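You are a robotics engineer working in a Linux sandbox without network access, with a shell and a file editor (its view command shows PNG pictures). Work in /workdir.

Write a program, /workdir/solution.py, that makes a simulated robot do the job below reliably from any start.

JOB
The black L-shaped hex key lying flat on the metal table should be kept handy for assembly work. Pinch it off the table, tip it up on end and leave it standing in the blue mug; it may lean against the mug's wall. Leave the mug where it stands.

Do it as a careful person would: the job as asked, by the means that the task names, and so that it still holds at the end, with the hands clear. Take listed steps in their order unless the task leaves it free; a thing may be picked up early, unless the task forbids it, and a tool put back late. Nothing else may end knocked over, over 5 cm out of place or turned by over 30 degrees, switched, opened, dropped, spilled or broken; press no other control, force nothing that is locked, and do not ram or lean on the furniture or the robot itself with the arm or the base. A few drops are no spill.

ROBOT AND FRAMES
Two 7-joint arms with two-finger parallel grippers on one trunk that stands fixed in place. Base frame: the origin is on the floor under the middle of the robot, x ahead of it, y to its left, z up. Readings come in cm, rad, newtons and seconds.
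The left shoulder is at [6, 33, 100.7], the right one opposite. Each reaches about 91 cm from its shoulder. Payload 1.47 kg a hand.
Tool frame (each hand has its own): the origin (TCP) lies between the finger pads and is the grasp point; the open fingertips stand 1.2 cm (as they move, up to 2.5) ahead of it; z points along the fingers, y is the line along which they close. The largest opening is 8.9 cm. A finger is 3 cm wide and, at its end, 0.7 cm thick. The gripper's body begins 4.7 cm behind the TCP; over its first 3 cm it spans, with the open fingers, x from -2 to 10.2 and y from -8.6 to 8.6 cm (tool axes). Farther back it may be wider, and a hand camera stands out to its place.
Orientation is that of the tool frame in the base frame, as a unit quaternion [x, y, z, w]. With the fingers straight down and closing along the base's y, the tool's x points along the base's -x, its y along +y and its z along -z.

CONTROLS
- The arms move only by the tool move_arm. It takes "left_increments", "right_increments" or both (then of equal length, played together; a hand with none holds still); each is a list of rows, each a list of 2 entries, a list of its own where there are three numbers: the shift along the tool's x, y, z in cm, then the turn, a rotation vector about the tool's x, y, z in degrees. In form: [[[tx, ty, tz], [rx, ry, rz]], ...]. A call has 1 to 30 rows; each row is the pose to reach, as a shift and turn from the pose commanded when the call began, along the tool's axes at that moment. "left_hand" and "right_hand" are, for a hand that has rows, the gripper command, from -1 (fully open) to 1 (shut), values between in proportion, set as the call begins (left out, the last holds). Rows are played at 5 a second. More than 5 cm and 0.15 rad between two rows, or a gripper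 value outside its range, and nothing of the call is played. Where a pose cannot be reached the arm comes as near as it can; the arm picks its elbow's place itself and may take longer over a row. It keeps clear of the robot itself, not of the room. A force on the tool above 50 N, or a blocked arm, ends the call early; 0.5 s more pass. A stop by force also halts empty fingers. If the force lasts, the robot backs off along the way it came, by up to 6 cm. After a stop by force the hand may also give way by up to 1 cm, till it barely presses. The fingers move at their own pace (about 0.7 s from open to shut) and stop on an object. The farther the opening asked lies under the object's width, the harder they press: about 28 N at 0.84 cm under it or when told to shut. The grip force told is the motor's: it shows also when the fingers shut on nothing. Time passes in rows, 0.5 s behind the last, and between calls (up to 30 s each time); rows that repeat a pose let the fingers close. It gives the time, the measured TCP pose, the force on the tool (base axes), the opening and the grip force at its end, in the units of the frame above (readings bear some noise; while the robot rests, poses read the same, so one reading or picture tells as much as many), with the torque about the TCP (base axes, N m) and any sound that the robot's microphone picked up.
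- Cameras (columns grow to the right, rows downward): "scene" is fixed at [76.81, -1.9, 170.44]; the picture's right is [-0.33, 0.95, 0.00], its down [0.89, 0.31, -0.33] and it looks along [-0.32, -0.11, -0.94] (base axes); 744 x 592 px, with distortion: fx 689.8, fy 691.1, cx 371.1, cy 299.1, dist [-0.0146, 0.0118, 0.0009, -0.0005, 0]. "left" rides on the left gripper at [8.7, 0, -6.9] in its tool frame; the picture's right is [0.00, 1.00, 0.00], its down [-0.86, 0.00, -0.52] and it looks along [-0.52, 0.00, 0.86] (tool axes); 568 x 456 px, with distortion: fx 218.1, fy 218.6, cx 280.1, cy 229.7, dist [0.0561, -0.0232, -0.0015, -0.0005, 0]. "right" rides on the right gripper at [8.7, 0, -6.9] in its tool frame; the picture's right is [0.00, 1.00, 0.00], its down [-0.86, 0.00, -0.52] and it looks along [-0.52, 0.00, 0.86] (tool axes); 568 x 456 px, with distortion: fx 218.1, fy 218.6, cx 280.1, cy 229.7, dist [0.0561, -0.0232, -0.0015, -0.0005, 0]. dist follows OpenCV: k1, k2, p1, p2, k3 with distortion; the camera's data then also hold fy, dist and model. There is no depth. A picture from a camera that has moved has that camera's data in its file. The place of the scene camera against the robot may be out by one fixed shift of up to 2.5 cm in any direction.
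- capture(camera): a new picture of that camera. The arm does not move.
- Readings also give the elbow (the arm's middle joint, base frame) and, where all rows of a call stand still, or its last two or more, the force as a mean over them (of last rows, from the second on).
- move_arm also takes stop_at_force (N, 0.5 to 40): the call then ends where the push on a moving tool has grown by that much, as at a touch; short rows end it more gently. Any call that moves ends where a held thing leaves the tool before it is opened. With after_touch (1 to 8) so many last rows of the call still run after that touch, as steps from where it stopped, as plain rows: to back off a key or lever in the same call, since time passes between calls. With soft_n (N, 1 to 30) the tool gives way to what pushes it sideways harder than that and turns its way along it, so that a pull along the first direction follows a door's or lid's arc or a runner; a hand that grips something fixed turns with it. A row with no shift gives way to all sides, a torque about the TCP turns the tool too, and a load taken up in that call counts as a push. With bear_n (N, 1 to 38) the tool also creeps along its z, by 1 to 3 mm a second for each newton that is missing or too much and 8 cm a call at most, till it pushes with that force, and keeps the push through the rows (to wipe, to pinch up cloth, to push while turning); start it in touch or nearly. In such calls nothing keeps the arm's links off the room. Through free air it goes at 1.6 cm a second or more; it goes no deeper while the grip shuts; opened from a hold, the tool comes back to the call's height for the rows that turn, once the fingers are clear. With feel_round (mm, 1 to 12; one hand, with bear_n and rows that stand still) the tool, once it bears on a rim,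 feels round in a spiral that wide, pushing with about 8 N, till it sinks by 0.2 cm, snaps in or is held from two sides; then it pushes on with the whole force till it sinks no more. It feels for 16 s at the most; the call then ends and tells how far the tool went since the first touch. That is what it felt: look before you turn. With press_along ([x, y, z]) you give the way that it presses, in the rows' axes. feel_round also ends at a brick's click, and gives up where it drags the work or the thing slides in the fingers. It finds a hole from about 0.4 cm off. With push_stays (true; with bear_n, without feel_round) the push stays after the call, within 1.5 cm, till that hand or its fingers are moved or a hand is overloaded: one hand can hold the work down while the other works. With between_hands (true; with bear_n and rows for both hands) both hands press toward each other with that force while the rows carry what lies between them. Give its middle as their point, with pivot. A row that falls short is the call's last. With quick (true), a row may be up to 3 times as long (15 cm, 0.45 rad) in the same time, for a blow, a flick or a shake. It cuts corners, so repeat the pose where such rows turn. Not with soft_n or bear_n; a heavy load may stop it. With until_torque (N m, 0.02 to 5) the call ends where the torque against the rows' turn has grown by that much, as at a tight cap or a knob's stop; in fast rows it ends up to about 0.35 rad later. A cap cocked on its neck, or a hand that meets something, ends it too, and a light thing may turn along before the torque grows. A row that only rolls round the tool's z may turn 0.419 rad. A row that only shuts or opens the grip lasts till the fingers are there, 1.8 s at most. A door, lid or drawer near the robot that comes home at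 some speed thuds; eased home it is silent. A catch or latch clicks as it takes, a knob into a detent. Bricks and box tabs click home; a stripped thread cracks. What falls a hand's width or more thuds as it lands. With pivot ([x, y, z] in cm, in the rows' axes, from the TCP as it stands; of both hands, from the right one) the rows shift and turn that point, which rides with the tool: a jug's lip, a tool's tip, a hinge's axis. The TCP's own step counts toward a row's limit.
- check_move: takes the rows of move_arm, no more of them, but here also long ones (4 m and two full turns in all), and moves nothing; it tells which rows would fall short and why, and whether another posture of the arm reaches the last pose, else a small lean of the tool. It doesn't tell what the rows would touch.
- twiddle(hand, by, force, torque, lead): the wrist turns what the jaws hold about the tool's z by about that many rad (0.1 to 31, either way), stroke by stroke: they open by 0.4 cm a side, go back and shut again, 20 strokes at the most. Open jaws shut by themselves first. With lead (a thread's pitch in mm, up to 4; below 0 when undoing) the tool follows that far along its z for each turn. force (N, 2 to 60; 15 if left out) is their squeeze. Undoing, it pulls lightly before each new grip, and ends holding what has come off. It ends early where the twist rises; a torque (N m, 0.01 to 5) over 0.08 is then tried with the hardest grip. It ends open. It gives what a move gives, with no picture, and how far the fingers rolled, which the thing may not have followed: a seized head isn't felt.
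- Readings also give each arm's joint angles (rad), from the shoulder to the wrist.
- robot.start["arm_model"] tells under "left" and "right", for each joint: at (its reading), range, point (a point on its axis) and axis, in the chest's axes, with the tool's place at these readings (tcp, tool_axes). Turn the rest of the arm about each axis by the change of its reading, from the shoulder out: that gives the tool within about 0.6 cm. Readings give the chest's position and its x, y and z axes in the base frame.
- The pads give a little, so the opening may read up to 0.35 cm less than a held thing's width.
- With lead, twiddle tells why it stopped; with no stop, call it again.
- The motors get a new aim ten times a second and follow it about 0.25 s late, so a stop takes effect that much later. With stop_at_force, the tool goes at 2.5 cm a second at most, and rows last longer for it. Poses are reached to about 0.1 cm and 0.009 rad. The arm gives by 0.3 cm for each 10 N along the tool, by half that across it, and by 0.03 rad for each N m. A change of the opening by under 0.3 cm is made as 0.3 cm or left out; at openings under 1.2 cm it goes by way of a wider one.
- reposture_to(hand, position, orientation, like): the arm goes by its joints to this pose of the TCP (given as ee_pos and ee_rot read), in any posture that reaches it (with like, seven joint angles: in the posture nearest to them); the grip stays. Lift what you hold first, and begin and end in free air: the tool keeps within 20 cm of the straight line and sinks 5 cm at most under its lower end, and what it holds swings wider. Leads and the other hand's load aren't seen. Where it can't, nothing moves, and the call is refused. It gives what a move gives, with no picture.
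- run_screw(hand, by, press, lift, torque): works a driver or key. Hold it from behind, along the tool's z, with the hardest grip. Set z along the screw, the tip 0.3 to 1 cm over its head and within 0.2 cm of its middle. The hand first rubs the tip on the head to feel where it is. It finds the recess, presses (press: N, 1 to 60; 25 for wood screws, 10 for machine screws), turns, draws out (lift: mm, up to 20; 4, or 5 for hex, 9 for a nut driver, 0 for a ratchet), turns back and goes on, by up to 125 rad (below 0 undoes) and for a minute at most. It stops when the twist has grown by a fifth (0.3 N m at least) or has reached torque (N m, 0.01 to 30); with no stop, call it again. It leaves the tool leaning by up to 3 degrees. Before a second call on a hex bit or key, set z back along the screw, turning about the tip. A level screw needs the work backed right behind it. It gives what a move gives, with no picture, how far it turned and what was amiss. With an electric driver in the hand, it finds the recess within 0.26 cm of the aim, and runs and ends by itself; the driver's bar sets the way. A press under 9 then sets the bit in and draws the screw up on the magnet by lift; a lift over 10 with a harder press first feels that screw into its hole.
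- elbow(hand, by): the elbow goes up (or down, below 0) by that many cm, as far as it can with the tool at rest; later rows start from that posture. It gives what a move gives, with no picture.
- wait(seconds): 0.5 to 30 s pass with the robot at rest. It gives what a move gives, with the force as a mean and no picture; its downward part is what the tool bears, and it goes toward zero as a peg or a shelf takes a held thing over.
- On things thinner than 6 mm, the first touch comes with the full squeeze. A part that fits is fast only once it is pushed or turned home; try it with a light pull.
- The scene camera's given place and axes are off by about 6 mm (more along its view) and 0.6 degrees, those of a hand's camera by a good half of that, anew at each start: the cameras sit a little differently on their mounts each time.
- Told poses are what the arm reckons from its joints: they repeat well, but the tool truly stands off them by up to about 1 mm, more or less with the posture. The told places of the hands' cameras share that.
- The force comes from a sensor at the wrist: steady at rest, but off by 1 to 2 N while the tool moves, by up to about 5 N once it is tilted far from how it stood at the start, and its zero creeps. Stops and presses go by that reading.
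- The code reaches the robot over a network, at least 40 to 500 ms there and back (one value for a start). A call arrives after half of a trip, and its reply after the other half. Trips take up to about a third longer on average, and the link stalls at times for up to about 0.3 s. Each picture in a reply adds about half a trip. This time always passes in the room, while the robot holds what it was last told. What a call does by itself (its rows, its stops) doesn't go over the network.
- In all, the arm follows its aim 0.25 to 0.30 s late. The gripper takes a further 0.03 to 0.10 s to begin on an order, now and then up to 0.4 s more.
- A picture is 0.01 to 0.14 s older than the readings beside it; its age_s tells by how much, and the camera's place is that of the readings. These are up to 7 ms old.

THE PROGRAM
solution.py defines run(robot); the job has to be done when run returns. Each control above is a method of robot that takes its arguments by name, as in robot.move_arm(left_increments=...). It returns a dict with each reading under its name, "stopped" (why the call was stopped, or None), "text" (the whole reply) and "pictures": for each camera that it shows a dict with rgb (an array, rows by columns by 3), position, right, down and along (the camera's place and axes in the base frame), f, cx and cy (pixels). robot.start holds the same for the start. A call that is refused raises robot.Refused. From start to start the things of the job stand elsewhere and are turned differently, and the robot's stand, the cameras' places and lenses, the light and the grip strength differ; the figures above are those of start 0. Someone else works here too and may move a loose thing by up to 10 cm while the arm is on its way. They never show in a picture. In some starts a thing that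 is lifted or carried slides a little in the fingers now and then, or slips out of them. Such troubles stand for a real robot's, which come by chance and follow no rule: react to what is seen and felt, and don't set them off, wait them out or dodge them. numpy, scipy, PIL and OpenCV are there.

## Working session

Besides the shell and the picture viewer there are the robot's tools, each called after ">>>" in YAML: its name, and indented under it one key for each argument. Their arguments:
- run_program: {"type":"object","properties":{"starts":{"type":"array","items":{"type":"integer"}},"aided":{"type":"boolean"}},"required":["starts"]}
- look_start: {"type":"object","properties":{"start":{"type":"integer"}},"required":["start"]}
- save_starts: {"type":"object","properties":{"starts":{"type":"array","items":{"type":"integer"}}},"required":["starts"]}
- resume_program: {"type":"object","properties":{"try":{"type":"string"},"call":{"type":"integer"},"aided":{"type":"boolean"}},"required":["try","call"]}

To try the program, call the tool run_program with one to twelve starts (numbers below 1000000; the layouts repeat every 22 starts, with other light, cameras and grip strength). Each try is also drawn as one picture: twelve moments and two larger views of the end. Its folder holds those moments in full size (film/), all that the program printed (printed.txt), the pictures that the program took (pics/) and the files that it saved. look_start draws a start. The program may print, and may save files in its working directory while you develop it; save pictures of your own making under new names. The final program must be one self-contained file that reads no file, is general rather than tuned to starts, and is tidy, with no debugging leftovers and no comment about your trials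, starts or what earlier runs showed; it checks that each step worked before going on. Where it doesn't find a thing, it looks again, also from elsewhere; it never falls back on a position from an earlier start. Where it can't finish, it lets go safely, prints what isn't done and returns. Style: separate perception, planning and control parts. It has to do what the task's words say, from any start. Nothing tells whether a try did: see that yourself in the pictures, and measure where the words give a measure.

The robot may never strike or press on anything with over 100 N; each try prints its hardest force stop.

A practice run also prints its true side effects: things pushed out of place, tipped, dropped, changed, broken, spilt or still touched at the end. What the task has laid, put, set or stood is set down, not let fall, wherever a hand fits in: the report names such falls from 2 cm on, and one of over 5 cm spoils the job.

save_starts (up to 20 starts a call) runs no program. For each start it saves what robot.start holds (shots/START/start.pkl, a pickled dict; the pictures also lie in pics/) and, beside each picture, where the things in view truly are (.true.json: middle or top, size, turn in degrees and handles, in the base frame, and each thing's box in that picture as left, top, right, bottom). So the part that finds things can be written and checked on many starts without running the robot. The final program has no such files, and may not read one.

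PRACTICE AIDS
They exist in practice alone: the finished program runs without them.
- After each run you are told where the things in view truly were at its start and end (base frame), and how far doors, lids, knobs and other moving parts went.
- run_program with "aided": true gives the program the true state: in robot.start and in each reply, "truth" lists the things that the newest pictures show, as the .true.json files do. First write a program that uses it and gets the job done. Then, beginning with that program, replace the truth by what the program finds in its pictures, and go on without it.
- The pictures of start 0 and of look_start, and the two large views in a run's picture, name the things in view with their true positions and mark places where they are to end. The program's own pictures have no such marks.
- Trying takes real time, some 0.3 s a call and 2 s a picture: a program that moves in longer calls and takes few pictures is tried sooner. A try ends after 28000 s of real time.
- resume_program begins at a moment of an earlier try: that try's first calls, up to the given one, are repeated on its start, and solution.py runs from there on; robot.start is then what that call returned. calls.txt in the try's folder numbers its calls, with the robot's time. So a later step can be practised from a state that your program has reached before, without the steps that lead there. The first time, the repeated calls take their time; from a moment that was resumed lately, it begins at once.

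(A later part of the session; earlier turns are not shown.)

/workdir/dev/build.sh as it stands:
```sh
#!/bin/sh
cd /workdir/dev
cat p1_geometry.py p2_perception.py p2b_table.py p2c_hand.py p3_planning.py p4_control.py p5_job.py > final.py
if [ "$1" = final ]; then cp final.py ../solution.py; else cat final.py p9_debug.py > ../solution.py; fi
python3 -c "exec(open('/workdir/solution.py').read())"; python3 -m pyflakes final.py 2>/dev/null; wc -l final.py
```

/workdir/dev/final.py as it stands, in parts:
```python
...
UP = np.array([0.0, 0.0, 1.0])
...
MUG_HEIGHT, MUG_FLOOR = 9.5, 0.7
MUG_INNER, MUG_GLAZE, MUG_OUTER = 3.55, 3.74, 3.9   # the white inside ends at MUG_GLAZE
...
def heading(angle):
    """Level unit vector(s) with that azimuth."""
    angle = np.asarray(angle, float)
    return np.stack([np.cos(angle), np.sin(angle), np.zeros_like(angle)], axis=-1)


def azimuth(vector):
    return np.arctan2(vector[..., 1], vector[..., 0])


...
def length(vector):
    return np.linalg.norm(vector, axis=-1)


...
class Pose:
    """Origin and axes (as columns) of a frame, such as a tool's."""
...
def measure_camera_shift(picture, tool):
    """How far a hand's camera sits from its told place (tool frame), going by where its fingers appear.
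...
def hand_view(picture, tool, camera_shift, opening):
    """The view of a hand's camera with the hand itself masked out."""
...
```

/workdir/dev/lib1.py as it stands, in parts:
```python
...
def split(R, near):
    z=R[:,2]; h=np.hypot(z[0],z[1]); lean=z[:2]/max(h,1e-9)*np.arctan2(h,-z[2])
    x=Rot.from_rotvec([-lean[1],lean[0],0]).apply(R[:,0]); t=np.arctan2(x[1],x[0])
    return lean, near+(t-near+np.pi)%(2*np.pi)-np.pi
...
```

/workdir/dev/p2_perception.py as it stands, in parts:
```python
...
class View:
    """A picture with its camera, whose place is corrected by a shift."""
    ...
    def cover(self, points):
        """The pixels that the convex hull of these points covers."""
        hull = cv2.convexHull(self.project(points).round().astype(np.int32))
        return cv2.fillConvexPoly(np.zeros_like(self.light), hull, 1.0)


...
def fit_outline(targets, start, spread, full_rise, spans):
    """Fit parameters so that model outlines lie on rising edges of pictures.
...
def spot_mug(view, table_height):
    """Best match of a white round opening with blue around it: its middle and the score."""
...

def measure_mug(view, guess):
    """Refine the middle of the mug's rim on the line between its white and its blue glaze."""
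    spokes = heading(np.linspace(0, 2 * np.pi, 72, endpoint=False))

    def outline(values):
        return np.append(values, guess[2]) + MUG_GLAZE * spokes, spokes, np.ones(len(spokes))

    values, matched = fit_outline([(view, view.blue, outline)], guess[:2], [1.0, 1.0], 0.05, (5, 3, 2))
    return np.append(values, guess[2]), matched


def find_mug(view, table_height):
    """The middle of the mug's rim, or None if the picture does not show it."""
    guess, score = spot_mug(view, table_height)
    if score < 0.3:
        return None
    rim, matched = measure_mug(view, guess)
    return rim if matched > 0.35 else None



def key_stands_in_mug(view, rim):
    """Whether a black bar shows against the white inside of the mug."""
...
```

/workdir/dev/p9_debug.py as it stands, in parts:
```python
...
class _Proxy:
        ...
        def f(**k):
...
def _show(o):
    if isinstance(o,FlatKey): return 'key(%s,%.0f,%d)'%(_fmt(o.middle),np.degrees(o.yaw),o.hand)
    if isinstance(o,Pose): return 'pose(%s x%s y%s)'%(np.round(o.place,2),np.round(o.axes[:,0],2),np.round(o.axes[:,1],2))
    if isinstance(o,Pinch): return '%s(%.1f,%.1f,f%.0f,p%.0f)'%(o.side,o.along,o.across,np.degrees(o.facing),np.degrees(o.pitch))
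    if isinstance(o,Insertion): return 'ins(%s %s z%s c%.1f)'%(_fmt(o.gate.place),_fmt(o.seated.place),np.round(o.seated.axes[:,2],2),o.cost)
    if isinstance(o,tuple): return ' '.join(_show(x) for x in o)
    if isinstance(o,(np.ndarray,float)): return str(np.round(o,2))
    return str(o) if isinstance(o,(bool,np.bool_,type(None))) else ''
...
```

```bash
cd /workdir; sed -i 's/if isinstance(o,(np.ndarray,float))/if isinstance(o,(np.ndarray,float,np.floating))/' dev/p9_debug.py; cat > dev/brief.sh <<'EOF'
#!/bin/sh
sed -E 's/ F\[[^]]*\]//; s/ q\[[^]]*\]//; s/stopped in row [0-9]+ \([a-z]+ hand\): the force on the tool changed by as much as was asked; the c?o?/TOUCH/; s/ +/ /g' "$1"/printed.txt | grep -v '^ spot_' | cut -c1-190
EOF
chmod +x dev/brief.sh; dev/brief.sh runs/006_start1 | head -215
```

```text
 > survey
 3 repo l n0 f -> [ 39. , 55.6,115.7] w8.88 KEY [69.6, 34.1, 85.3] y-94.0 t0 z[85.0, 85.6] MUG [87.0, 2.5]
 5 move l n4 f -> [ 39. , 55.6,115.7] w2.37 KEY [69.6, 34.1, 85.3] y-94.0 t0 z[85.0, 85.6] MUG [87.0, 2.5]
 8 repo r n0 f -> [ 39. ,-55.7,115.7] w8.88 KEY [69.6, 34.1, 85.3] y-94.0 t0 z[85.0, 85.6] MUG [87.0, 2.5]
 10 move r n4 f -> [ 39. ,-55.6,115.7] w2.37 KEY [69.6, 34.1, 85.3] y-94.0 t0 z[85.0, 85.6] MUG [87.0, 2.5]
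 pic 0 scene KEY [69.6, 34.1, 85.3] y-94.0 t0 z[85.0, 85.6] MUG [87.0, 2.5]
 measure_key key([67.9,34.9,85.3],-94,1) 1.0
 measure_mug [86.68 2.81 94.5 ] 0.84
 > approach
 best_pinch left(6.3,0.0,f180,p35)
 16 move l n15 f -> [ 53.9, 40. ,108.5] w2.37 KEY [69.6, 34.1, 85.3] y-94.0 t0 z[85.0, 85.6] MUG [87.0, 2.5]
 20 move l n14 f -> [ 67.3, 26.1,101.9] w2.37 KEY [69.6, 34.1, 85.3] y-94.0 t0 z[85.0, 85.6] MUG [87.0, 2.5]
 pic 1 left KEY [69.6, 34.1, 85.3] y-94.0 t0 z[85.0, 85.6] MUG [87.0, 2.5]
 measure_camera_shift [ 0.35 0. -0.55]
 measure_key key([68.1,34.5,85.3],-94,1) 1.0
 pic 2 scene KEY [69.6, 34.1, 85.3] y-94.0 t0 z[85.0, 85.6] MUG [87.0, 2.5]
 measure_mug [86.81 2.41 94.5 ] 0.84
 best_pinch left(6.3,0.0,f180,p35)
 > pinch_key
 24 move l n3 f -> [ 67.9, 32.6,101.9] w2.37 KEY [69.6, 34.1, 85.3] y-94.0 t0 z[85.0, 85.6] MUG [87.0, 2.5]
 30 move l n20 f4.0 -> [68. ,32.6,92. ] w2.37 KEY [75.6, 35.0, 85.3] y-104.0 t0 z[85.0, 85.6] MUG [87.0, 2.5]
 31 move l n3 f4.0 -> [67.9,32.6,90.5] w2.37 KEY [75.6, 35.0, 85.3] y-104.0 t0 z[85.0, 85.6] MUG [87.0, 2.5]
 pic 3 left KEY [75.6, 35.0, 85.3] y-104.0 t0 z[85.0, 85.6] MUG [87.0, 2.5]
 measure_camera_shift [ 0.37 -0. -0.48]
 measure_key key([67.8,34.2,85.3],-90,1) 0.19
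 track_key None
Setback: the key is not under the fingers.
 > survey
 36 move l n17 f -> [ 57.3, 40.9,104.8] w2.37 KEY [75.6, 35.0, 85.3] y-104.0 t0 z[85.0, 85.6] MUG [87.0, 2.5]
 40 move l n17 f -> [ 39. , 55.5,115.8] w2.37 KEY [75.6, 35.0, 85.3] y-104.0 t0 z[85.0, 85.6] MUG [87.0, 2.5]
 41 move l n4 f -> [ 39. , 55.5,115.8] w2.37 KEY [75.6, 35.0, 85.3] y-104.0 t0 z[85.0, 85.6] MUG [87.0, 2.5]
 43 move r n4 f -> [ 39. ,-55.6,115.7] w2.37 KEY [75.6, 35.0, 85.3] y-104.0 t0 z[85.0, 85.6] MUG [87.0, 2.5]
 pic 4 scene KEY [75.6, 35.0, 85.3] y-104.0 t0 z[85.0, 85.6] MUG [87.0, 2.5]
 measure_key key([74.1,35.6,85.3],-104,1) 1.0
 measure_mug [86.81 2.41 94.5 ] 0.84
 > approach
 best_pinch left(6.3,0.0,f180,p35)
 49 move l n14 f -> [ 56.5, 40.4,108.5] w2.37 KEY [75.6, 35.0, 85.3] y-104.0 t0 z[85.0, 85.6] MUG [87.0, 2.5]
 52 move l n13 f -> [ 71.9, 27.1,102. ] w2.37 KEY [75.6, 35.0, 85.3] y-104.0 t0 z[85.0, 85.6] MUG [87.0, 2.5]
 pic 5 left KEY [75.6, 35.0, 85.3] y-104.0 t0 z[85.0, 85.6] MUG [87.0, 2.5]
 measure_camera_shift [ 0.44 0.01 -0.53]
 measure_key key([74.1,35.7,85.3],-104,1) 1.0
 pic 6 scene KEY [75.6, 35.0, 85.3] y-104.0 t0 z[85.0, 85.6] MUG [87.0, 2.5]
 measure_mug [86.81 2.41 94.5 ] 0.84
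 best_pinch left(6.3,0.0,f180,p35)
 > pinch_key
 56 move l n3 f -> [ 73.7, 33.8,101.9] w2.37 KEY [75.6, 35.0, 85.3] y-104.0 t0 z[85.0, 85.6] MUG [87.0, 2.5]
 61 move l n20 f4.0 -> [73.7,33.8,92. ] w2.37 KEY [75.6, 35.0, 85.3] y-104.0 t0 z[85.0, 85.6] MUG [87.0, 2.5]
 62 move l n3 f4.0 -> [73.6,33.9,90.5] w2.37 KEY [75.6, 35.0, 85.3] y-104.0 t0 z[85.0, 85.6] MUG [87.0, 2.5]
 pic 7 left KEY [75.6, 35.0, 85.3] y-104.0 t0 z[85.0, 85.6] MUG [87.0, 2.5]
 measure_camera_shift [ 0.42 -0. -0.51]
 measure_key key([74.1,35.6,85.3],-104,1) 0.98
 track_key key([74.1,35.6,85.3],-104,1)
 64 move l n2 f -> [73.6,33.8,90. ] w2.37 KEY [75.6, 35.0, 85.3] y-104.0 t0 z[85.0, 85.6] MUG [87.0, 2.5]
 66 move l n3 f4.0 -> [73.7,33.8,88.7] w2.37 KEY [75.6, 35.0, 85.3] y-104.0 t0 z[85.0, 85.6] MUG [87.0, 2.5]
 69 move l n15 f2.0 -> [73.7,33.8,87.8] w2.37 TOUCH KEY [75.6, 35.0, 85.3] y-104.0 t0 z[85.0, 85.6] MUG [87.0, 2.5]
 lower -0.18
 70 move l n4 f -> [73.7,33.8,87.8] w0.75 KEY [75.6, 35.0, 85.3] y-104.0 t0 z[85.0, 85.6] MUG [87.0, 2.5]
 72 move l n6 f -> [73.7,33.8,90.8] w0.75 KEY [75.6, 35.0, 88.3] y-104.0 t0 z[88.0, 88.6] MUG [87.0, 2.5]
 > lay_down
 77 move l n12 f -> [ 66.9, 20.7,101.9] w0.75 KEY [68.7, 21.9, 99.4] y-105.0 t1 z[99.0, 99.8] MUG [87.0, 2.5]
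 pic 8 left KEY [68.7, 21.9, 99.4] y-105.0 t1 z[99.0, 99.7] MUG [87.0, 2.5]
 pic 9 scene KEY [68.7, 21.9, 99.4] y-105.0 t1 z[99.0, 99.7] MUG [87.0, 2.5]
 measure_mug [86.85 2.36 94.32] 0.84
 82 move l n20 f4.0 -> [67. ,20.7,92. ] w0.75 KEY [68.9, 21.9, 89.5] y-105.0 t0 z[89.2, 89.8] MUG [87.0, 2.5]
 84 move l n7 f4.0 -> [67. ,20.6,88.4] w0.75 KEY [68.9, 21.7, 85.9] y-105.0 t1 z[85.5, 86.2] MUG [87.0, 2.5]
 86 move l n14 f2.5 -> [67. ,20.6,87.8] w0.75 TOUCH KEY [68.9, 21.7, 85.3] y-105.0 t0 z[85.0, 85.6] MUG [87.0, 2.5]
 lower -0.01
 88 move l n4 f -> [67. ,20.6,87.8] w2.41 KEY [68.9, 21.7, 85.3] y-105.0 t0 z[85.0, 85.6] MUG [87.0, 2.5]
 91 move l n10 f -> [ 67. , 20.6,101.8] w2.41 KEY [68.9, 21.7, 85.3] y-105.0 t0 z[85.0, 85.6] MUG [87.0, 2.5]
 > approach
 best_pinch left(1.1,0.0,f0,p35)
 97 move l n18 f -> [ 67. , 23.9,101.7] w2.41 KEY [68.9, 21.7, 85.3] y-105.0 t0 z[85.0, 85.6] MUG [87.0, 2.5]
 101 move l n17 f -> [ 67.2, 29.9,101.8] w2.41 KEY [68.9, 21.7, 85.3] y-105.0 t0 z[85.0, 85.6] MUG [87.0, 2.5]
 105 move l n17 f -> [ 67.2, 32.8,101.8] w2.41 KEY [68.9, 21.7, 85.3] y-105.0 t0 z[85.0, 85.6] MUG [87.0, 2.5]
 pic 10 left KEY [68.9, 21.7, 85.3] y-105.0 t0 z[85.0, 85.6] MUG [87.0, 2.5]
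 measure_camera_shift [ 0.2 -0.13 -0.51]
 measure_key key([67.5,22.1,85.1],-106,1) 0.99
 pic 11 scene KEY [68.9, 21.7, 85.3] y-105.0 t0 z[85.0, 85.6] MUG [87.0, 2.5]
 measure_mug [86.85 2.36 94.32] 0.84
 best_pinch left(1.1,0.0,f0,p35)
 > pinch_key
 110 move l n4 f -> [ 68.5, 25.7,101.8] w2.41 KEY [68.9, 21.7, 85.3] y-105.0 t0 z[85.0, 85.6] MUG [87.0, 2.5]
 114 move l n20 f4.0 -> [68.5,25.5,92.2] w2.41 KEY [68.9, 21.7, 85.3] y-105.0 t0 z[85.0, 85.6] MUG [87.0, 2.5]
 116 move l n4 f4.0 -> [68.5,25.6,90.3] w2.41 KEY [68.9, 21.7, 85.3] y-105.0 t0 z[85.0, 85.6] MUG [87.0, 2.5]
 pic 12 left KEY [68.9, 21.7, 85.3] y-105.0 t0 z[85.0, 85.6] MUG [87.0, 2.5]
 measure_camera_shift [ 0.25 -0.16 -0.51]
 measure_key key([67.5,22.2,85.1],-106,1) 0.95
 track_key key([67.5,22.2,85.1],-106,1)
 118 move l n1 f -> [68.5,25.7,89.8] w2.41 KEY [68.9, 21.7, 85.3] y-105.0 t0 z[85.0, 85.6] MUG [87.0, 2.5]
 119 move l n3 f4.0 -> [68.5,25.9,88.5] w2.41 KEY [68.9, 21.7, 85.3] y-105.0 t0 z[85.0, 85.6] MUG [87.0, 2.5]
 121 move l n15 f2.0 -> [68.5,25.8,87.9] w2.41 TOUCH KEY [68.9, 21.7, 85.3] y-105.0 t0 z[85.0, 85.6] MUG [87.0, 2.5]
 lower 0.1
 123 move l n4 f -> [68.5,25.8,87.9] w0.68 KEY [68.9, 21.7, 85.3] y-106.0 t0 z[85.0, 85.6] MUG [87.0, 2.5]
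 125 move l n6 f -> [68.5,25.7,91. ] w0.68 KEY [68.9, 21.5, 88.4] y-106.0 t0 z[88.1, 88.7] MUG [87.0, 2.5]
 pic 13 left KEY [68.9, 21.5, 88.4] y-106.0 t0 z[88.1, 88.7] MUG [87.0, 2.5]
 measure_held_key pose([-2.22 -0.05 1.67] x[0.81 0.01 0.58] y[ 0.03 -1. -0.03])
 > stand_in_mug
 > bring_to_mug
 130 move l n19 f -> [ 66.9, 24.5,108.9] w0.68 KEY [68.0, 20.7, 106.1] y-91.0 t6 z[105.5, 106.7] MUG [87.0, 2.5]
 134 move l n19 f -> [ 73.5, 17.1,108.9] w0.68 KEY [76.3, 15.9, 105.1] y-19.0 t33 z[102.8, 107.4] MUG [87.0, 2.5]
 139 move l n19 f -> [ 82.3, 7.5,108.9] w0.68 KEY [83.8, 6.3, 104.5] y51.0 t77 z[99.6, 109.5] MUG [87.0, 2.5]
 143 move l n19 f -> [ 85.5, 3.5,107.2] w0.68 KEY [87.2, 1.0, 103.4] y45.0 t91 z[98.5, 108.3] MUG [87.0, 2.5]
 pic 14 left KEY [87.2, 1.0, 103.4] y45.0 t91 z[98.5, 108.3] MUG [87.0, 2.5]
 measure_held_key pose([-2.28 -0.13 1.66] x[0.82 0. 0.57] y[ 0.02 -1. -0.02])
 measure_mug [86.77 2.66 94.42] 0.35
 146 move l n5 f -> [ 78.8, 6.1,110.2] w0.68 KEY [79.0, 4.5, 105.7] y136.0 t68 z[101.0, 110.3] MUG [87.0, 2.5]
 pic 15 left KEY [79.0, 4.6, 105.7] y136.0 t69 z[101.1, 110.4] MUG [87.0, 2.5]
 measure_mug [86.56 2.71 94.42] 0.42
 148 move l n5 f -> [ 85.3, 4.1,107.5] w0.68 KEY [86.8, 1.6, 103.6] y72.0 t89 z[98.7, 108.5] MUG [87.0, 2.5]
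 pic 16 left KEY [86.8, 1.6, 103.5] y72.0 t89 z[98.6, 108.4] MUG [87.0, 2.5]
 measure_held_key pose([-2.28 -0.13 1.66] x[0.82 0. 0.57] y[ 0.02 -1. -0.02])
 measure_mug [86.75 2.67 94.42] 0.39
 151 move l n4 f -> [ 85.5, 4. ,104.8] w0.68 KEY [87.0, 1.6, 100.9] y72.0 t89 z[96.0, 105.8] MUG [87.0, 2.5]
 pic 17 left KEY [87.0, 1.6, 101.0] y72.0 t89 z[96.1, 105.9] MUG [87.0, 2.5]
 measure_held_key pose([-2.28 -0.14 1.63] x[0.81 0. 0.58] y[ 0.11 -0.98 -0.15])
 measure_mug [86.75 2.66 94.42] 0.32
 153 move l n5 f -> [ 78.8, 6.5,107.8] w0.68 KEY [78.8, 5.1, 103.2] y136.0 t66 z[98.6, 107.8] MUG [87.0, 2.5]
 pic 18 left KEY [78.8, 5.1, 103.4] y136.0 t66 z[98.8, 108.0] MUG [87.0, 2.5]
 measure_mug [86.58 2.68 94.42] 0.45
 155 move l n6 f -> [ 85.3, 4. ,107.4] w0.68 KEY [87.0, 1.4, 103.6] y38.0 t92 z[98.7, 108.5] MUG [87.0, 2.5]
 pic 19 left KEY [87.0, 1.4, 103.6] y38.0 t92 z[98.7, 108.5] MUG [87.0, 2.5]
 measure_held_key pose([-2.23 -0.15 1.67] x[0.81 0. 0.58] y[ 0.04 -1. -0.05])
 measure_mug [86.74 2.69 94.42] 0.35
 158 move l n5 f -> [ 79. , 6.3,110.4] w0.68 KEY [79.3, 4.7, 105.8] y134.0 t69 z[101.2, 110.5] MUG [87.0, 2.5]
 pic 20 left KEY [79.3, 4.7, 105.9] y134.0 t69 z[101.2, 110.6] MUG [87.0, 2.5]
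 measure_mug [86.59 2.7 94.42] 0.41
 160 move l n5 f -> [ 85.4, 4. ,107.4] w0.68 KEY [87.0, 1.4, 103.6] y40.0 t92 z[98.7, 108.5] MUG [87.0, 2.5]
 pic 21 left KEY [87.0, 1.4, 103.6] y41.0 t92 z[98.7, 108.5] MUG [87.0, 2.5]
 measure_held_key pose([-2.23 -0.17 1.67] x[0.81 0. 0.58] y[ 0.03 -1. -0.04])
 measure_mug [86.75 2.67 94.42] 0.39
 163 move l n4 f -> [ 85.6, 4. ,104.8] w0.68 KEY [87.3, 1.4, 101.0] y37.0 t92 z[96.1, 105.9] MUG [87.0, 2.5]
 pic 22 left KEY [87.3, 1.5, 101.0] y37.0 t92 z[96.1, 105.9] MUG [87.0, 2.5]
 measure_held_key pose([-2.26 -0.14 1.66] x[0.82 0.01 0.58] y[ 0.02 -1. -0.02])
 measure_mug [86.78 2.64 94.42] 0.33
 166 move l n5 f -> [ 79.9, 6.1,107.8] w0.68 KEY [80.2, 4.5, 103.3] y134.0 t69 z[98.6, 107.9] MUG [87.0, 2.5]
 pic 23 left KEY [80.2, 4.5, 103.2] y134.0 t69 z[98.6, 107.9] MUG [87.0, 2.5]
 measure_mug [86.62 2.68 94.42] 0.4
Setback: the key could not be lined up with the mug.
 > lay_down
 171 move l n14 f -> [ 75.4, 8.9,104.8] w0.68 KEY [75.5, 10.7, 100.4] y87.0 t41 z[97.1, 103.8] MUG [87.0, 2.5]
 174 move l n14 f -> [ 70.6, 11.8,101.8] w0.68 KEY [71.3, 15.7, 99.3] y60.0 t1 z[99.0, 99.7] MUG [87.0, 2.5]
 pic 24 left KEY [71.3, 15.8, 99.4] y60.0 t1 z[99.0, 99.7] MUG [87.0, 2.5]
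 measure_mug [86.7 2.58 94.42] 0.47
 180 move l n20 f4.0 -> [70.7,11.8,92. ] w0.68 KEY [71.4, 15.8, 89.5] y60.0 t1 z[89.1, 89.9] MUG [87.0, 2.5]
 182 move l n7 f4.0 -> [70.7,11.8,88.5] w0.68 KEY [71.3, 15.7, 86.0] y60.0 t1 z[85.6, 86.4] MUG [87.0, 2.5]
 184 move l n14 f2.5 -> [70.7,11.8,87.8] w0.68 TOUCH KEY [71.4, 15.7, 85.3] y60.0 t0 z[85.0, 85.6] MUG [87.0, 2.5]
 lower -0.12
 186 move l n4 f -> [70.7,11.8,87.8] w2.41 KEY [71.4, 15.7, 85.3] y60.0 t0 z[85.0, 85.6] MUG [87.0, 2.5]
 189 move l n10 f -> [ 70.7, 11.8,101.9] w2.41 KEY [71.4, 15.7, 85.3] y60.0 t0 z[85.0, 85.6] MUG [87.0, 2.5]
 > survey
 193 move l n12 f -> [ 54.9, 33.7,108.9] w2.41 KEY [71.4, 15.7, 85.3] y60.0 t0 z[85.0, 85.6] MUG [87.0, 2.5]
 196 move l n12 f -> [ 38.9, 55.5,115.6] w2.41 KEY [71.4, 15.7, 85.3] y60.0 t0 z[85.0, 85.6] MUG [87.0, 2.5]
 198 move l n4 f -> [ 39. , 55.6,115.6] w2.41 KEY [71.4, 15.7, 85.3] y60.0 t0 z[85.0, 85.6] MUG [87.0, 2.5]
 199 move r n4 f -> [ 39. ,-55.6,115.7] w2.37 KEY [71.4, 15.7, 85.3] y60.0 t0 z[85.0, 85.6] MUG [87.0, 2.5]
 pic 25 scene KEY [71.4, 15.7, 85.3] y60.0 t0 z[85.0, 85.6] MUG [87.0, 2.5]
 measure_key key([72.4,14.9,85.2],60,1) 1.0
 measure_mug [86.83 2.39 94.42] 0.84
 > approach
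 best_pinch left(1.1,0.0,f0,p35)
 205 move l n13 f -> [ 53.8, 29. ,108.3] w2.41 KEY [71.4, 15.7, 85.3] y60.0 t0 z[85.0, 85.6] MUG [87.0, 2.5]
 208 move l n12 f -> [ 66.9, 5.6,101.8] w2.41 KEY [71.4, 15.7, 85.3] y60.0 t0 z[85.0, 85.6] MUG [87.0, 2.5]
 pic 26 left KEY [71.4, 15.7, 85.3] y60.0 t0 z[85.0, 85.6] MUG [87.0, 2.5]
 measure_camera_shift [ 0.4 -0.02 -0.44]
 measure_key key([72.6,15.1,85.2],60,1) 0.99
 measure_mug [86.86 2.6 94.42] 0.49
 best_pinch left(1.1,0.0,f0,p35)
 > pinch_key
 212 move l n4 f -> [ 70.7, 11.8,101.9] w2.41 KEY [71.4, 15.7, 85.3] y60.0 t0 z[85.0, 85.6] MUG [87.0, 2.5]
 216 move l n20 f4.0 -> [70.8,11.9,92.3] w2.41 KEY [71.4, 15.7, 85.3] y60.0 t0 z[85.0, 85.6] MUG [87.0, 2.5]
 218 move l n4 f4.0 -> [70.7,11.9,90.4] w2.41 KEY [71.4, 15.7, 85.3] y60.0 t0 z[85.0, 85.6] MUG [87.0, 2.5]
 pic 27 left KEY [71.4, 15.7, 85.3] y60.0 t0 z[85.0, 85.6] MUG [87.0, 2.5]
 measure_camera_shift None
 measure_key key([72.5,15. ,85.2],60,1) 0.99
 track_key key([72.5,15. ,85.2],60,1)
 220 move l n1 f -> [70.7,11.8,90. ] w2.41 KEY [71.4, 15.7, 85.3] y60.0 t0 z[85.0, 85.6] MUG [87.0, 2.5]
 221 move l n3 f4.0 -> [70.7,11.8,88.5] w2.41 KEY [71.4, 15.7, 85.3] y60.0 t0 z[85.0, 85.6] MUG [87.0, 2.5]
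 223 move l n14 f2.0 -> [70.7,11.8,87.8] w2.41 TOUCH KEY [71.4, 15.7, 85.3] y60.0 t0 z[85.0, 85.6] MUG [87.0, 2.5]
 lower -0.13
 225 move l n4 f -> [70.6,11.8,87.8] w0.68 KEY [71.4, 15.7, 85.3] y59.0 t0 z[85.0, 85.6] MUG [87.0, 2.5]
 227 move l n6 f -> [70.7,11.8,90.8] w0.68 KEY [71.4, 15.7, 88.3] y59.0 t0 z[88.0, 88.6] MUG [87.0, 2.5]
 pic 28 left KEY [71.4, 15.8, 88.3] y59.0 t0 z[88.0, 88.6] MUG [87.0, 2.5]
 measure_held_key pose([-2.21 -0.04 1.67] x[0.81 0. 0.59] y[ 0.02 -1. -0.03])
 > stand_in_mug
 > bring_to_mug
 232 move l n19 f -> [ 75.5, 9.3,104.3] w0.68 KEY [76.2, 11.7, 100.4] y74.0 t34 z[97.8, 103.0] MUG [87.0, 2.5]
 237 move l n19 f -> [ 85.7, 3.8,107.3] w0.68 KEY [87.4, 1.3, 103.6] y41.0 t92 z[98.7, 108.5] MUG [87.0, 2.5]
 pic 29 left KEY [87.4, 1.3, 103.6] y41.0 t92 z[98.7, 108.5] MUG [87.0, 2.5]
 measure_held_key pose([-2.18 -0.02 1.71] x[0.82 0.01 0.58] y[ 0.02 -1. -0.01])
 measure_mug [86.81 2.79 94.29] 0.36
 239 move l n4 f -> [ 85.5, 4. ,104.8] w0.68 KEY [87.2, 1.4, 101.1] y38.0 t92 z[96.2, 106.0] MUG [87.0, 2.5]
 pic 30 left KEY [87.2, 1.4, 101.1] y39.0 t92 z[96.2, 106.0] MUG [87.0, 2.5]
 measure_held_key pose([-2.16 -0.06 1.74] x[0.82 0.01 0.57] y[ 0.01 -1. 0. ])
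 measure_mug [86.77 2.82 94.29] 0.36
 244 move l n17 f4.0 -> [86.5, 3.4,96.8] w0.68 KEY [87.8, 1.1, 92.8] y101.0 t85 z[87.9, 97.7] MUG [87.0, 2.5]
 249 move l n20 f1.5 -> [86.6, 3.5,94.6] w0.68 KEY [87.9, 1.1, 90.6] y104.0 t85 z[85.7, 95.5] MUG [87.0, 2.5]
 250 move l n6 f1.5 -> [86.5, 3.5,94.6] w0.68 TOUCH KEY [87.8, 1.1, 90.6] y105.0 t85 z[85.7, 95.4] MUG [87.0, 2.5]
 lower -0.09
 252 move l n4 f -> [86.5, 3.4,94.6] w1.68 KEY [88.0, 1.1, 90.5] y-120.0 t91 z[85.7, 95.3] MUG [87.0, 2.5]
 254 move l n7 f -> [83.8, 4.8,97.2] w1.68 KEY [86.6, 3.0, 89.8] y-56.0 t119 z[85.5, 94.1] MUG [87.0, 2.5]
 256 move l n7 f -> [ 78. , 7. ,105.2] w1.68 KEY [86.6, 3.0, 89.8] y-56.0 t119 z[85.5, 94.1] MUG [87.0, 2.5]
 pic 31 left KEY [86.6, 3.0, 89.8] y-56.0 t119 z[85.5, 94.1] MUG [87.0, 2.5]
 measure_mug [86.57 2.82 94.29] 0.48
 key_stands_in_mug False
Setback: the key is not to be seen in the mug.
 > survey
 261 move l n20 f -> [ 57.6, 32.1,110.7] w1.68 KEY [86.6, 3.0, 89.8] y-56.0 t119 z[85.5, 94.1] MUG [87.0, 2.5]
 266 move l n19 f -> [ 39. , 55.6,115.8] w1.68 KEY [86.6, 3.0, 89.8] y-56.0 t119 z[85.5, 94.1] MUG [87.0, 2.5]
 267 move l n4 f -> [ 39.1, 55.6,115.8] w2.41 KEY [86.6, 3.0, 89.8] y-56.0 t119 z[85.5, 94.1] MUG [87.0, 2.5]
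 269 move r n4 f -> [ 39. ,-55.6,115.7] w2.37 KEY [86.6, 3.0, 89.8] y-56.0 t119 z[85.5, 94.1] MUG [87.0, 2.5]
 pic 32 scene KEY [86.6, 3.0, 89.8] y-56.0 t119 z[85.5, 94.1] MUG [87.0, 2.5]
 measure_mug [86.86 2.36 94.29] 0.83
 key_stands_in_mug True
The hex key stands in the mug.
 > clear_hands
```

View /workdir/runs/006_start1/film.png

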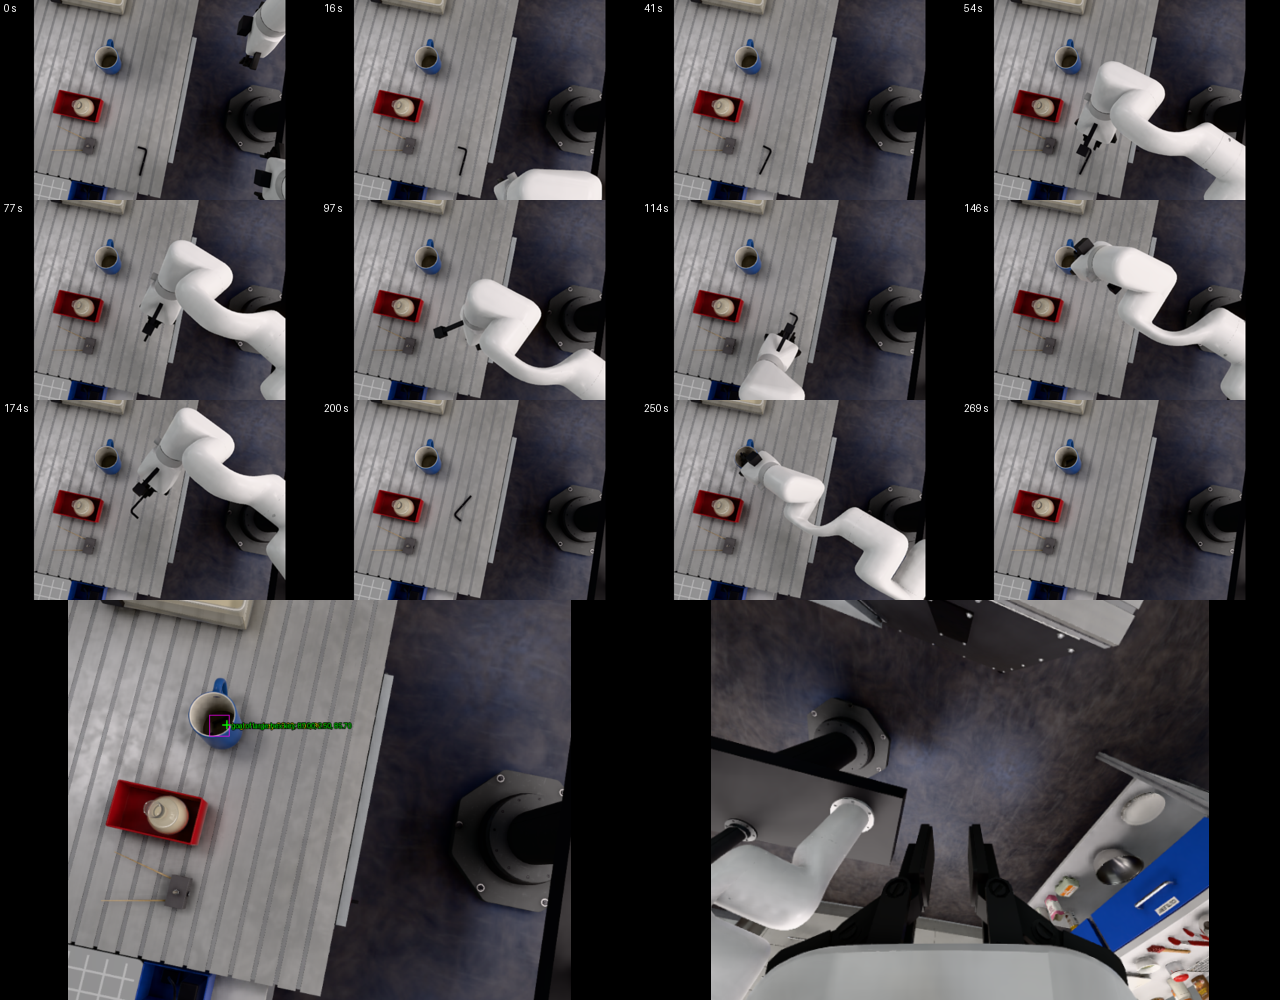

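```bash
cd /workdir; cat > /tmp/mont.py <<'EOF'
import pickle,sys,cv2,numpy as np
L=[]
for a in sys.argv[1:]:
    d,ids=a.split(':'); G=pickle.load(open(f'/workdir/runs/{d}/log.pkl','rb'))
    for i in ids.split(','):
        im=np.ascontiguousarray(G[int(i)]['pic']['rgb'][...,::-1]); im=cv2.resize(im,(568,456)); cv2.putText(im,f'{d}:{i}',(5,20),0,0.6,(0,255,255),2); L.append(im)
while len(L)%3: L.append(np.zeros_like(L[0]))
cv2.imwrite('/tmp/a.png',np.vstack([np.hstack(L[i:i+3]) for i in range(0,len(L),3)]))
EOF
python3 /tmp/mont.py 006_start1:17,18,31 006_start3:4,6,7 006_start2:4,5,6; dev/brief.sh runs/006_start3 | sed -n 8,48p
```

```text
 pic 0 scene KEY [67.7, -14.6, 85.3] y77.0 t0 z[85.0, 85.6] MUG [68.4, -50.1]
 measure_key key([ 68.3,-13.8, 85.3],77,1) 1.0
 measure_mug [ 67.72 -48.87 94.5 ] 0.76
 > approach
 best_pinch right(1.6,0.0,f0,p45)
 28 move r n11 f -> [ 52.5,-39.8,108.8] w2.35 KEY [67.7, -14.6, 85.3] y77.0 t0 z[85.0, 85.6] MUG [68.4, -50.1]
 31 move r n11 f -> [ 66. ,-24.2,102. ] w2.35 KEY [67.7, -14.6, 85.3] y77.0 t0 z[85.0, 85.6] MUG [68.4, -50.1]
 pic 1 right KEY [67.7, -14.6, 85.3] y77.0 t0 z[85.0, 85.6] MUG [68.4, -50.1]
 measure_camera_shift [ 0.22 0.05 -0.41]
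 measure_key key([ 69.1,-15.1, 85.3],77,1) 1.0
 pic 2 scene KEY [67.7, -14.6, 85.3] y77.0 t0 z[85.0, 85.6] MUG [68.4, -50.1]
 measure_mug [ 68.5 -50.26 94.5 ] 0.77
 best_pinch right(1.6,0.0,f0,p45)
 > pinch_key
 37 move r n3 f -> [ 68.3,-18.7,101.9] w2.35 KEY [67.7, -14.6, 85.3] y77.0 t0 z[85.0, 85.6] MUG [68.4, -50.1]
 42 move r n20 f4.0 -> [ 68.2,-18.8, 91.9] w2.35 KEY [67.7, -14.6, 85.3] y77.0 t0 z[85.0, 85.6] MUG [68.4, -50.1]
 44 move r n3 f4.0 -> [ 68.2,-18.7, 90.4] w2.35 KEY [67.7, -14.6, 85.3] y77.0 t0 z[85.0, 85.6] MUG [68.4, -50.1]
 pic 3 right KEY [67.7, -14.6, 85.3] y77.0 t0 z[85.0, 85.6] MUG [68.4, -50.1]
 measure_camera_shift [ 0.18 0.03 -0.45]
 measure_key key([ 69.1,-15.2, 85.3],77,1) 1.0
 track_key key([ 69.1,-15.2, 85.3],77,1)
 46 move r n1 f -> [ 68.3,-18.8, 90. ] w2.35 KEY [67.7, -14.6, 85.3] y77.0 t0 z[85.0, 85.6] MUG [68.4, -50.1]
 48 move r n3 f4.0 -> [ 68.3,-18.9, 88.6] w2.35 KEY [67.7, -14.6, 85.3] y77.0 t0 z[85.0, 85.6] MUG [68.4, -50.1]
 51 move r n15 f2.0 -> [ 68.3,-18.8, 87.8] w2.35 TOUCH KEY [67.7, -14.6, 85.3] y77.0 t0 z[85.0, 85.6] MUG [68.4, -50.1]
 lower -0.06
 53 move r n4 f -> [ 68.3,-18.8, 87.8] w0.72 KEY [67.7, -14.6, 85.3] y77.0 t0 z[85.0, 85.6] MUG [68.4, -50.1]
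 55 move r n6 f -> [ 68.2,-18.8, 90.8] w0.72 KEY [67.7, -14.6, 88.3] y77.0 t0 z[88.0, 88.6] MUG [68.4, -50.1]
 pic 4 right KEY [67.7, -14.6, 88.3] y77.0 t0 z[88.0, 88.6] MUG [68.4, -50.1]
 measure_held_key pose([-2.39 0.02 1.25] x[ 0.7 -0.01 0.71] y[ 0.01 -1. -0.03])
 > stand_in_mug
 > bring_to_mug
 61 move r n16 f -> [ 68.2,-22. , 99.7] w0.72 KEY [68.4, -17.7, 97.3] y59.0 t15 z[96.2, 98.4] MUG [68.4, -50.1]
 65 move r n16 f -> [ 68.1,-32.7,102.8] w0.72 KEY [70.9, -30.0, 99.8] y-2.0 t55 z[95.8, 103.9] MUG [68.4, -50.1]
 69 move r n16 f -> [ 68. ,-45. ,106.4] w0.72 KEY [70.3, -45.3, 102.1] y-108.0 t72 z[97.3, 106.9] MUG [68.4, -50.1]
 73 move r n15 f -> [ 67.9,-50.1,107.8] w0.72 KEY [69.3, -50.8, 103.2] y176.0 t72 z[98.4, 107.9] MUG [68.4, -50.1]
 pic 5 right KEY [69.3, -50.8, 103.2] y176.0 t72 z[98.5, 108.0] MUG [68.4, -50.1]
 measure_held_key None
 measure_mug [ 68.41 -50.12 94.44] 0.75
 76 move r n4 f -> [ 67.8,-49.9,105.4] w0.72 KEY [69.3, -50.6, 100.7] y177.0 t72 z[95.9, 105.5] MUG [68.4, -50.1]
 pic 6 right KEY [69.3, -50.7, 100.7] y177.0 t72 z[96.0, 105.5] MUG [68.4, -50.1]
 measure_held_key None
```

View /tmp/a.png

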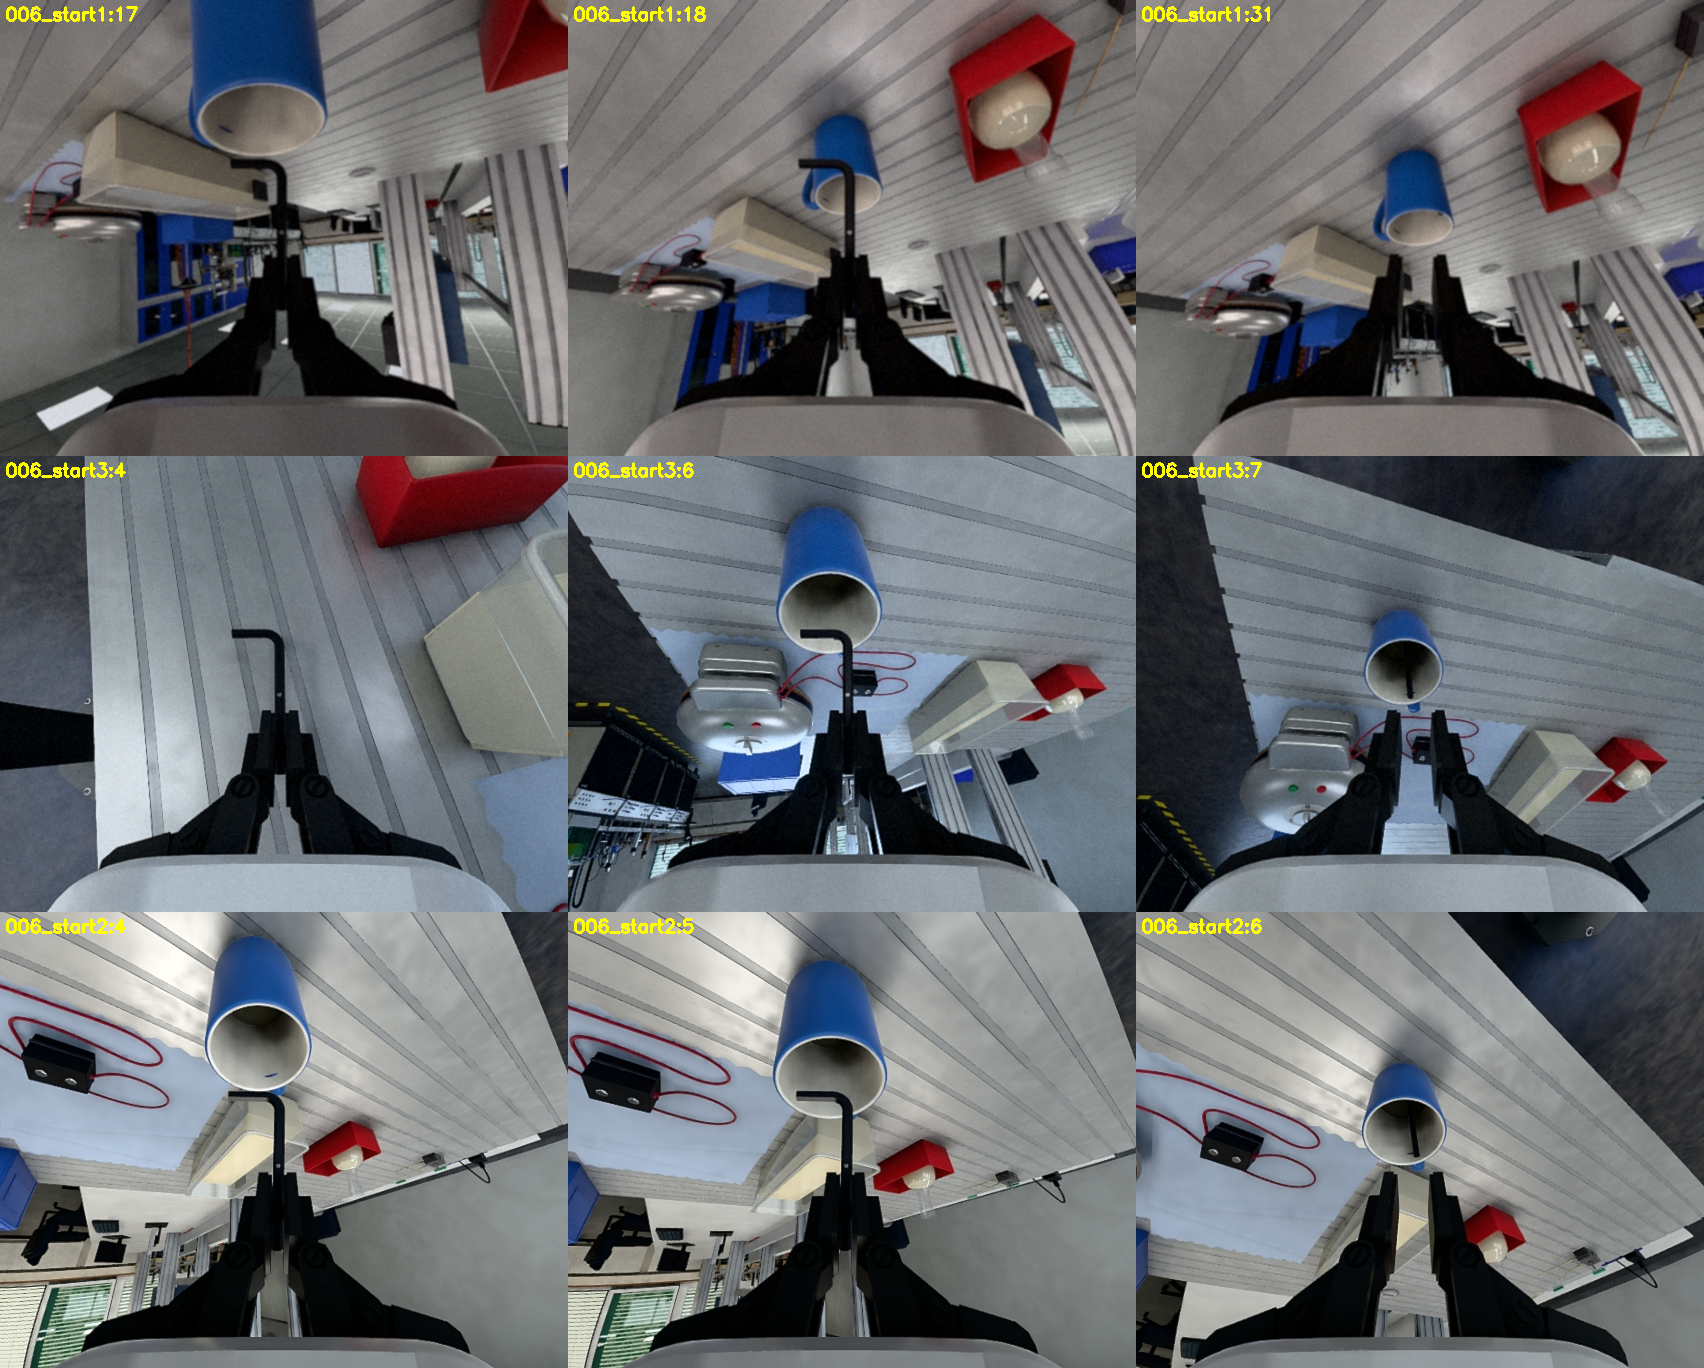

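```bash
cd /workdir; python3 - <<'EOF'
p=open('dev/p2_perception.py').read()
a=p.index('def measure_mug'); b=p.index('def find_mug')
p=p[:a]+'''def measure_mug(view, guess):
    """Refine the middle of the mug's rim on the outline of its blue glaze. Also gives the share matched."""
    spokes = heading(np.linspace(0, 2 * np.pi, 72, endpoint=False))
    to_eye = (view.place - guess) * [1, 1, 0]
    points, inward = [MUG_GLAZE * spokes], [spokes]
    weights = [np.where(spokes @ to_eye > MUG_OUTER, 1.0, 0.3)]      # at the far side, hardly any blue shows
    if length(to_eye) > 2 * MUG_OUTER:
        for sign in (1, -1):
            flank = heading(azimuth(to_eye) + sign * np.arccos(MUG_OUTER / length(to_eye)))
            points.append(MUG_OUTER * flank - np.outer(np.linspace(1.0, MUG_HEIGHT - 2.0, 12), UP))
            inward.append(np.tile(-flank, (12, 1)))
            weights.append(np.full(12, 0.6))
    points, inward, weights = np.vstack(points), np.vstack(inward), np.concatenate(weights)

    def outline(values):
        return np.append(values, guess[2]) + points, inward, weights

    values, matched = fit_outline([(view, view.blue, outline)], guess[:2], [1.0, 1.0], 0.04, (5, 3, 2))
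    return np.append(values, guess[2]), matched


'''+p[b:]
open('dev/p2_perception.py','w').write(p)
EOF
dev/build.sh
cat > /tmp/ev.py <<'EOF'
import pickle,glob,sys,json
exec(open('/workdir/dev/final.py').read())
np.set_printoptions(precision=2,suppress=True,linewidth=150)
def tmug(t):
    m=[x for x in t if x['name']=='mug' and 'top' in x]
    return np.array(m[0]['top'])+[0,0,8.8] if m else None
def views(pat):
    for d in sorted(glob.glob(pat)):
        G=pickle.load(open(d+'/log.pkl','rb')); sh={'left':np.zeros(3),'right':np.zeros(3)}
        for i,g in enumerate(G):
            c=g['cam']
            if c=='scene': yield d[-12:],i,g,View(g['pic']),None; continue
            P=Pose(np.array(g['last'][c+'_ee_pos']),Rotation.from_quat(g['last'][c+'_ee_rot']).as_matrix()); w=g['last'][c+'_grip_width']
            if abs(w-2.4)<0.15:
                s=measure_camera_shift(g['pic'],P); sh[c]=sh[c] if s is None else s
            yield d[-12:],i,g,hand_view(g['pic'],P,sh[c],w),P
EOF
cat > /tmp/m1.py <<'EOF'
exec(open('/tmp/ev.py').read())
T=[];F=[]
def one(name,v,m,lim):
    g,sc=spot_mug(v,85)
    if g is None: return
    r,ma=measure_mug(v,g); e=length((r-m)[:2])
    (T if e<lim else F).append((name,round(float(sc),2),round(float(ma),2),round(float(e),2), bool(e<lim and key_stands_in_mug(v,r))))
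for d,i,g,v,P in views(sys.argv[1]):
    if g['cam']!='scene': one(f'{d}:{i}',v,tmug(g['truth']),1.5)
print('hand true'); [print(' ',t) for t in T]; print('false',sorted(F,key=lambda f:-f[2])[:6]); T=[];F=[]
for i in range(40):
    s=pickle.load(open(f'/workdir/shots/{i}/start.pkl','rb')); m=tmug(json.load(open(f'/workdir/shots/{i}/pics/000_scene.true.json'))['things'])
    v=View(s['pictures']['scene']); one(str(i),v,m,4)
    v.shown*=1-v.cover(m+8*np.vstack([heading(np.arange(0,6.3,.4)),heading(np.arange(0,6.3,.4))-1.2*UP])); one(str(i)+'h',v,m,4)
print('scene true',sorted(T,key=lambda f:f[2])[:6],'in mug:',[t[0] for t in T if t[4]]); print('false',sorted(F,key=lambda f:-f[2])[:6])
EOF
python3 /tmp/m1.py '/workdir/runs/006*'
```

```text
1195 final.py
hand true
  ('s/006_start0:9', 0.68, 0.76, 0.24, False)
  ('s/006_start0:10', 0.64, 0.75, 0.2, False)
  ('s/006_start1:14', 0.55, 0.54, 0.37, False)
  ('s/006_start1:15', 0.44, 0.51, 0.55, True)
  ('s/006_start1:16', 0.56, 0.7, 0.38, False)
  ('s/006_start1:17', 0.54, 0.74, 0.36, False)
  ('s/006_start1:18', 0.5, 0.55, 0.51, True)
  ('s/006_start1:19', 0.54, 0.68, 0.4, False)
  ('s/006_start1:20', 0.44, 0.5, 0.51, True)
  ('s/006_start1:21', 0.56, 0.62, 0.38, False)
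  ('s/006_start1:22', 0.52, 0.67, 0.34, False)
  ('s/006_start1:23', 0.4, 0.49, 0.48, True)
  ('s/006_start1:24', 0.57, 0.7, 0.38, True)
  ('s/006_start1:26', 0.51, 0.7, 0.23, False)
  ('s/006_start1:29', 0.57, 0.74, 0.55, False)
  ('s/006_start1:30', 0.54, 0.62, 0.64, False)
  ('s/006_start1:31', 0.52, 0.6, 0.78, False)
  ('s/006_start2:1', 0.68, 0.76, 0.07, True)
  ('s/006_start2:4', 0.65, 0.8, 0.11, False)
  ('s/006_start2:5', 0.45, 0.76, 0.13, True)
  ('s/006_start2:6', 0.55, 0.83, 0.08, True)
  ('s/006_start3:5', 0.84, 0.86, 0.04, True)
  ('s/006_start3:6', 0.63, 0.85, 0.03, True)
  ('s/006_start3:7', 0.75, 0.87, 0.01, True)
false [('s/006_start0:11', 0.41, 0.16, 7.79, False), ('s/006_start1:1', 0.21, 0.14, 40.55, False), ('s/006_start1:5', 0.21, 0.1, 42.21, False), ('s/006_start0:1', 0.29, 0.05, 10.68, False), ('s/006_start0:5', 0.2, 0.05, 35.6, False), ('s/006_start1:3', 0.17, 0.05, 36.56, False)]
scene true [('38', 0.71, 0.53, 0.19, False), ('22', 0.72, 0.62, 0.66, True), ('8', 0.55, 0.65, 1.65, False), ('21', 0.76, 0.65, 2.11, False), ('10', 0.45, 0.66, 1.51, False), ('28', 0.68, 0.66, 1.71, False)] in mug: ['0', '2', '3', '9', '11', '12', '13', '14', '18', '20', '22', '23', '24', '25', '30', '31', '32', '34']
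false [('5h', 0.28, 0.35, 96.49, False), ('22h', 0.34, 0.3, 84.61, False), ('11h', 0.35, 0.28, 76.99, False), ('17h', 0.33, 0.28, 75.48, False), ('38h', 0.08, 0.25, 39.19, False), ('33h', 0.39, 0.24, 75.44, False)]
```

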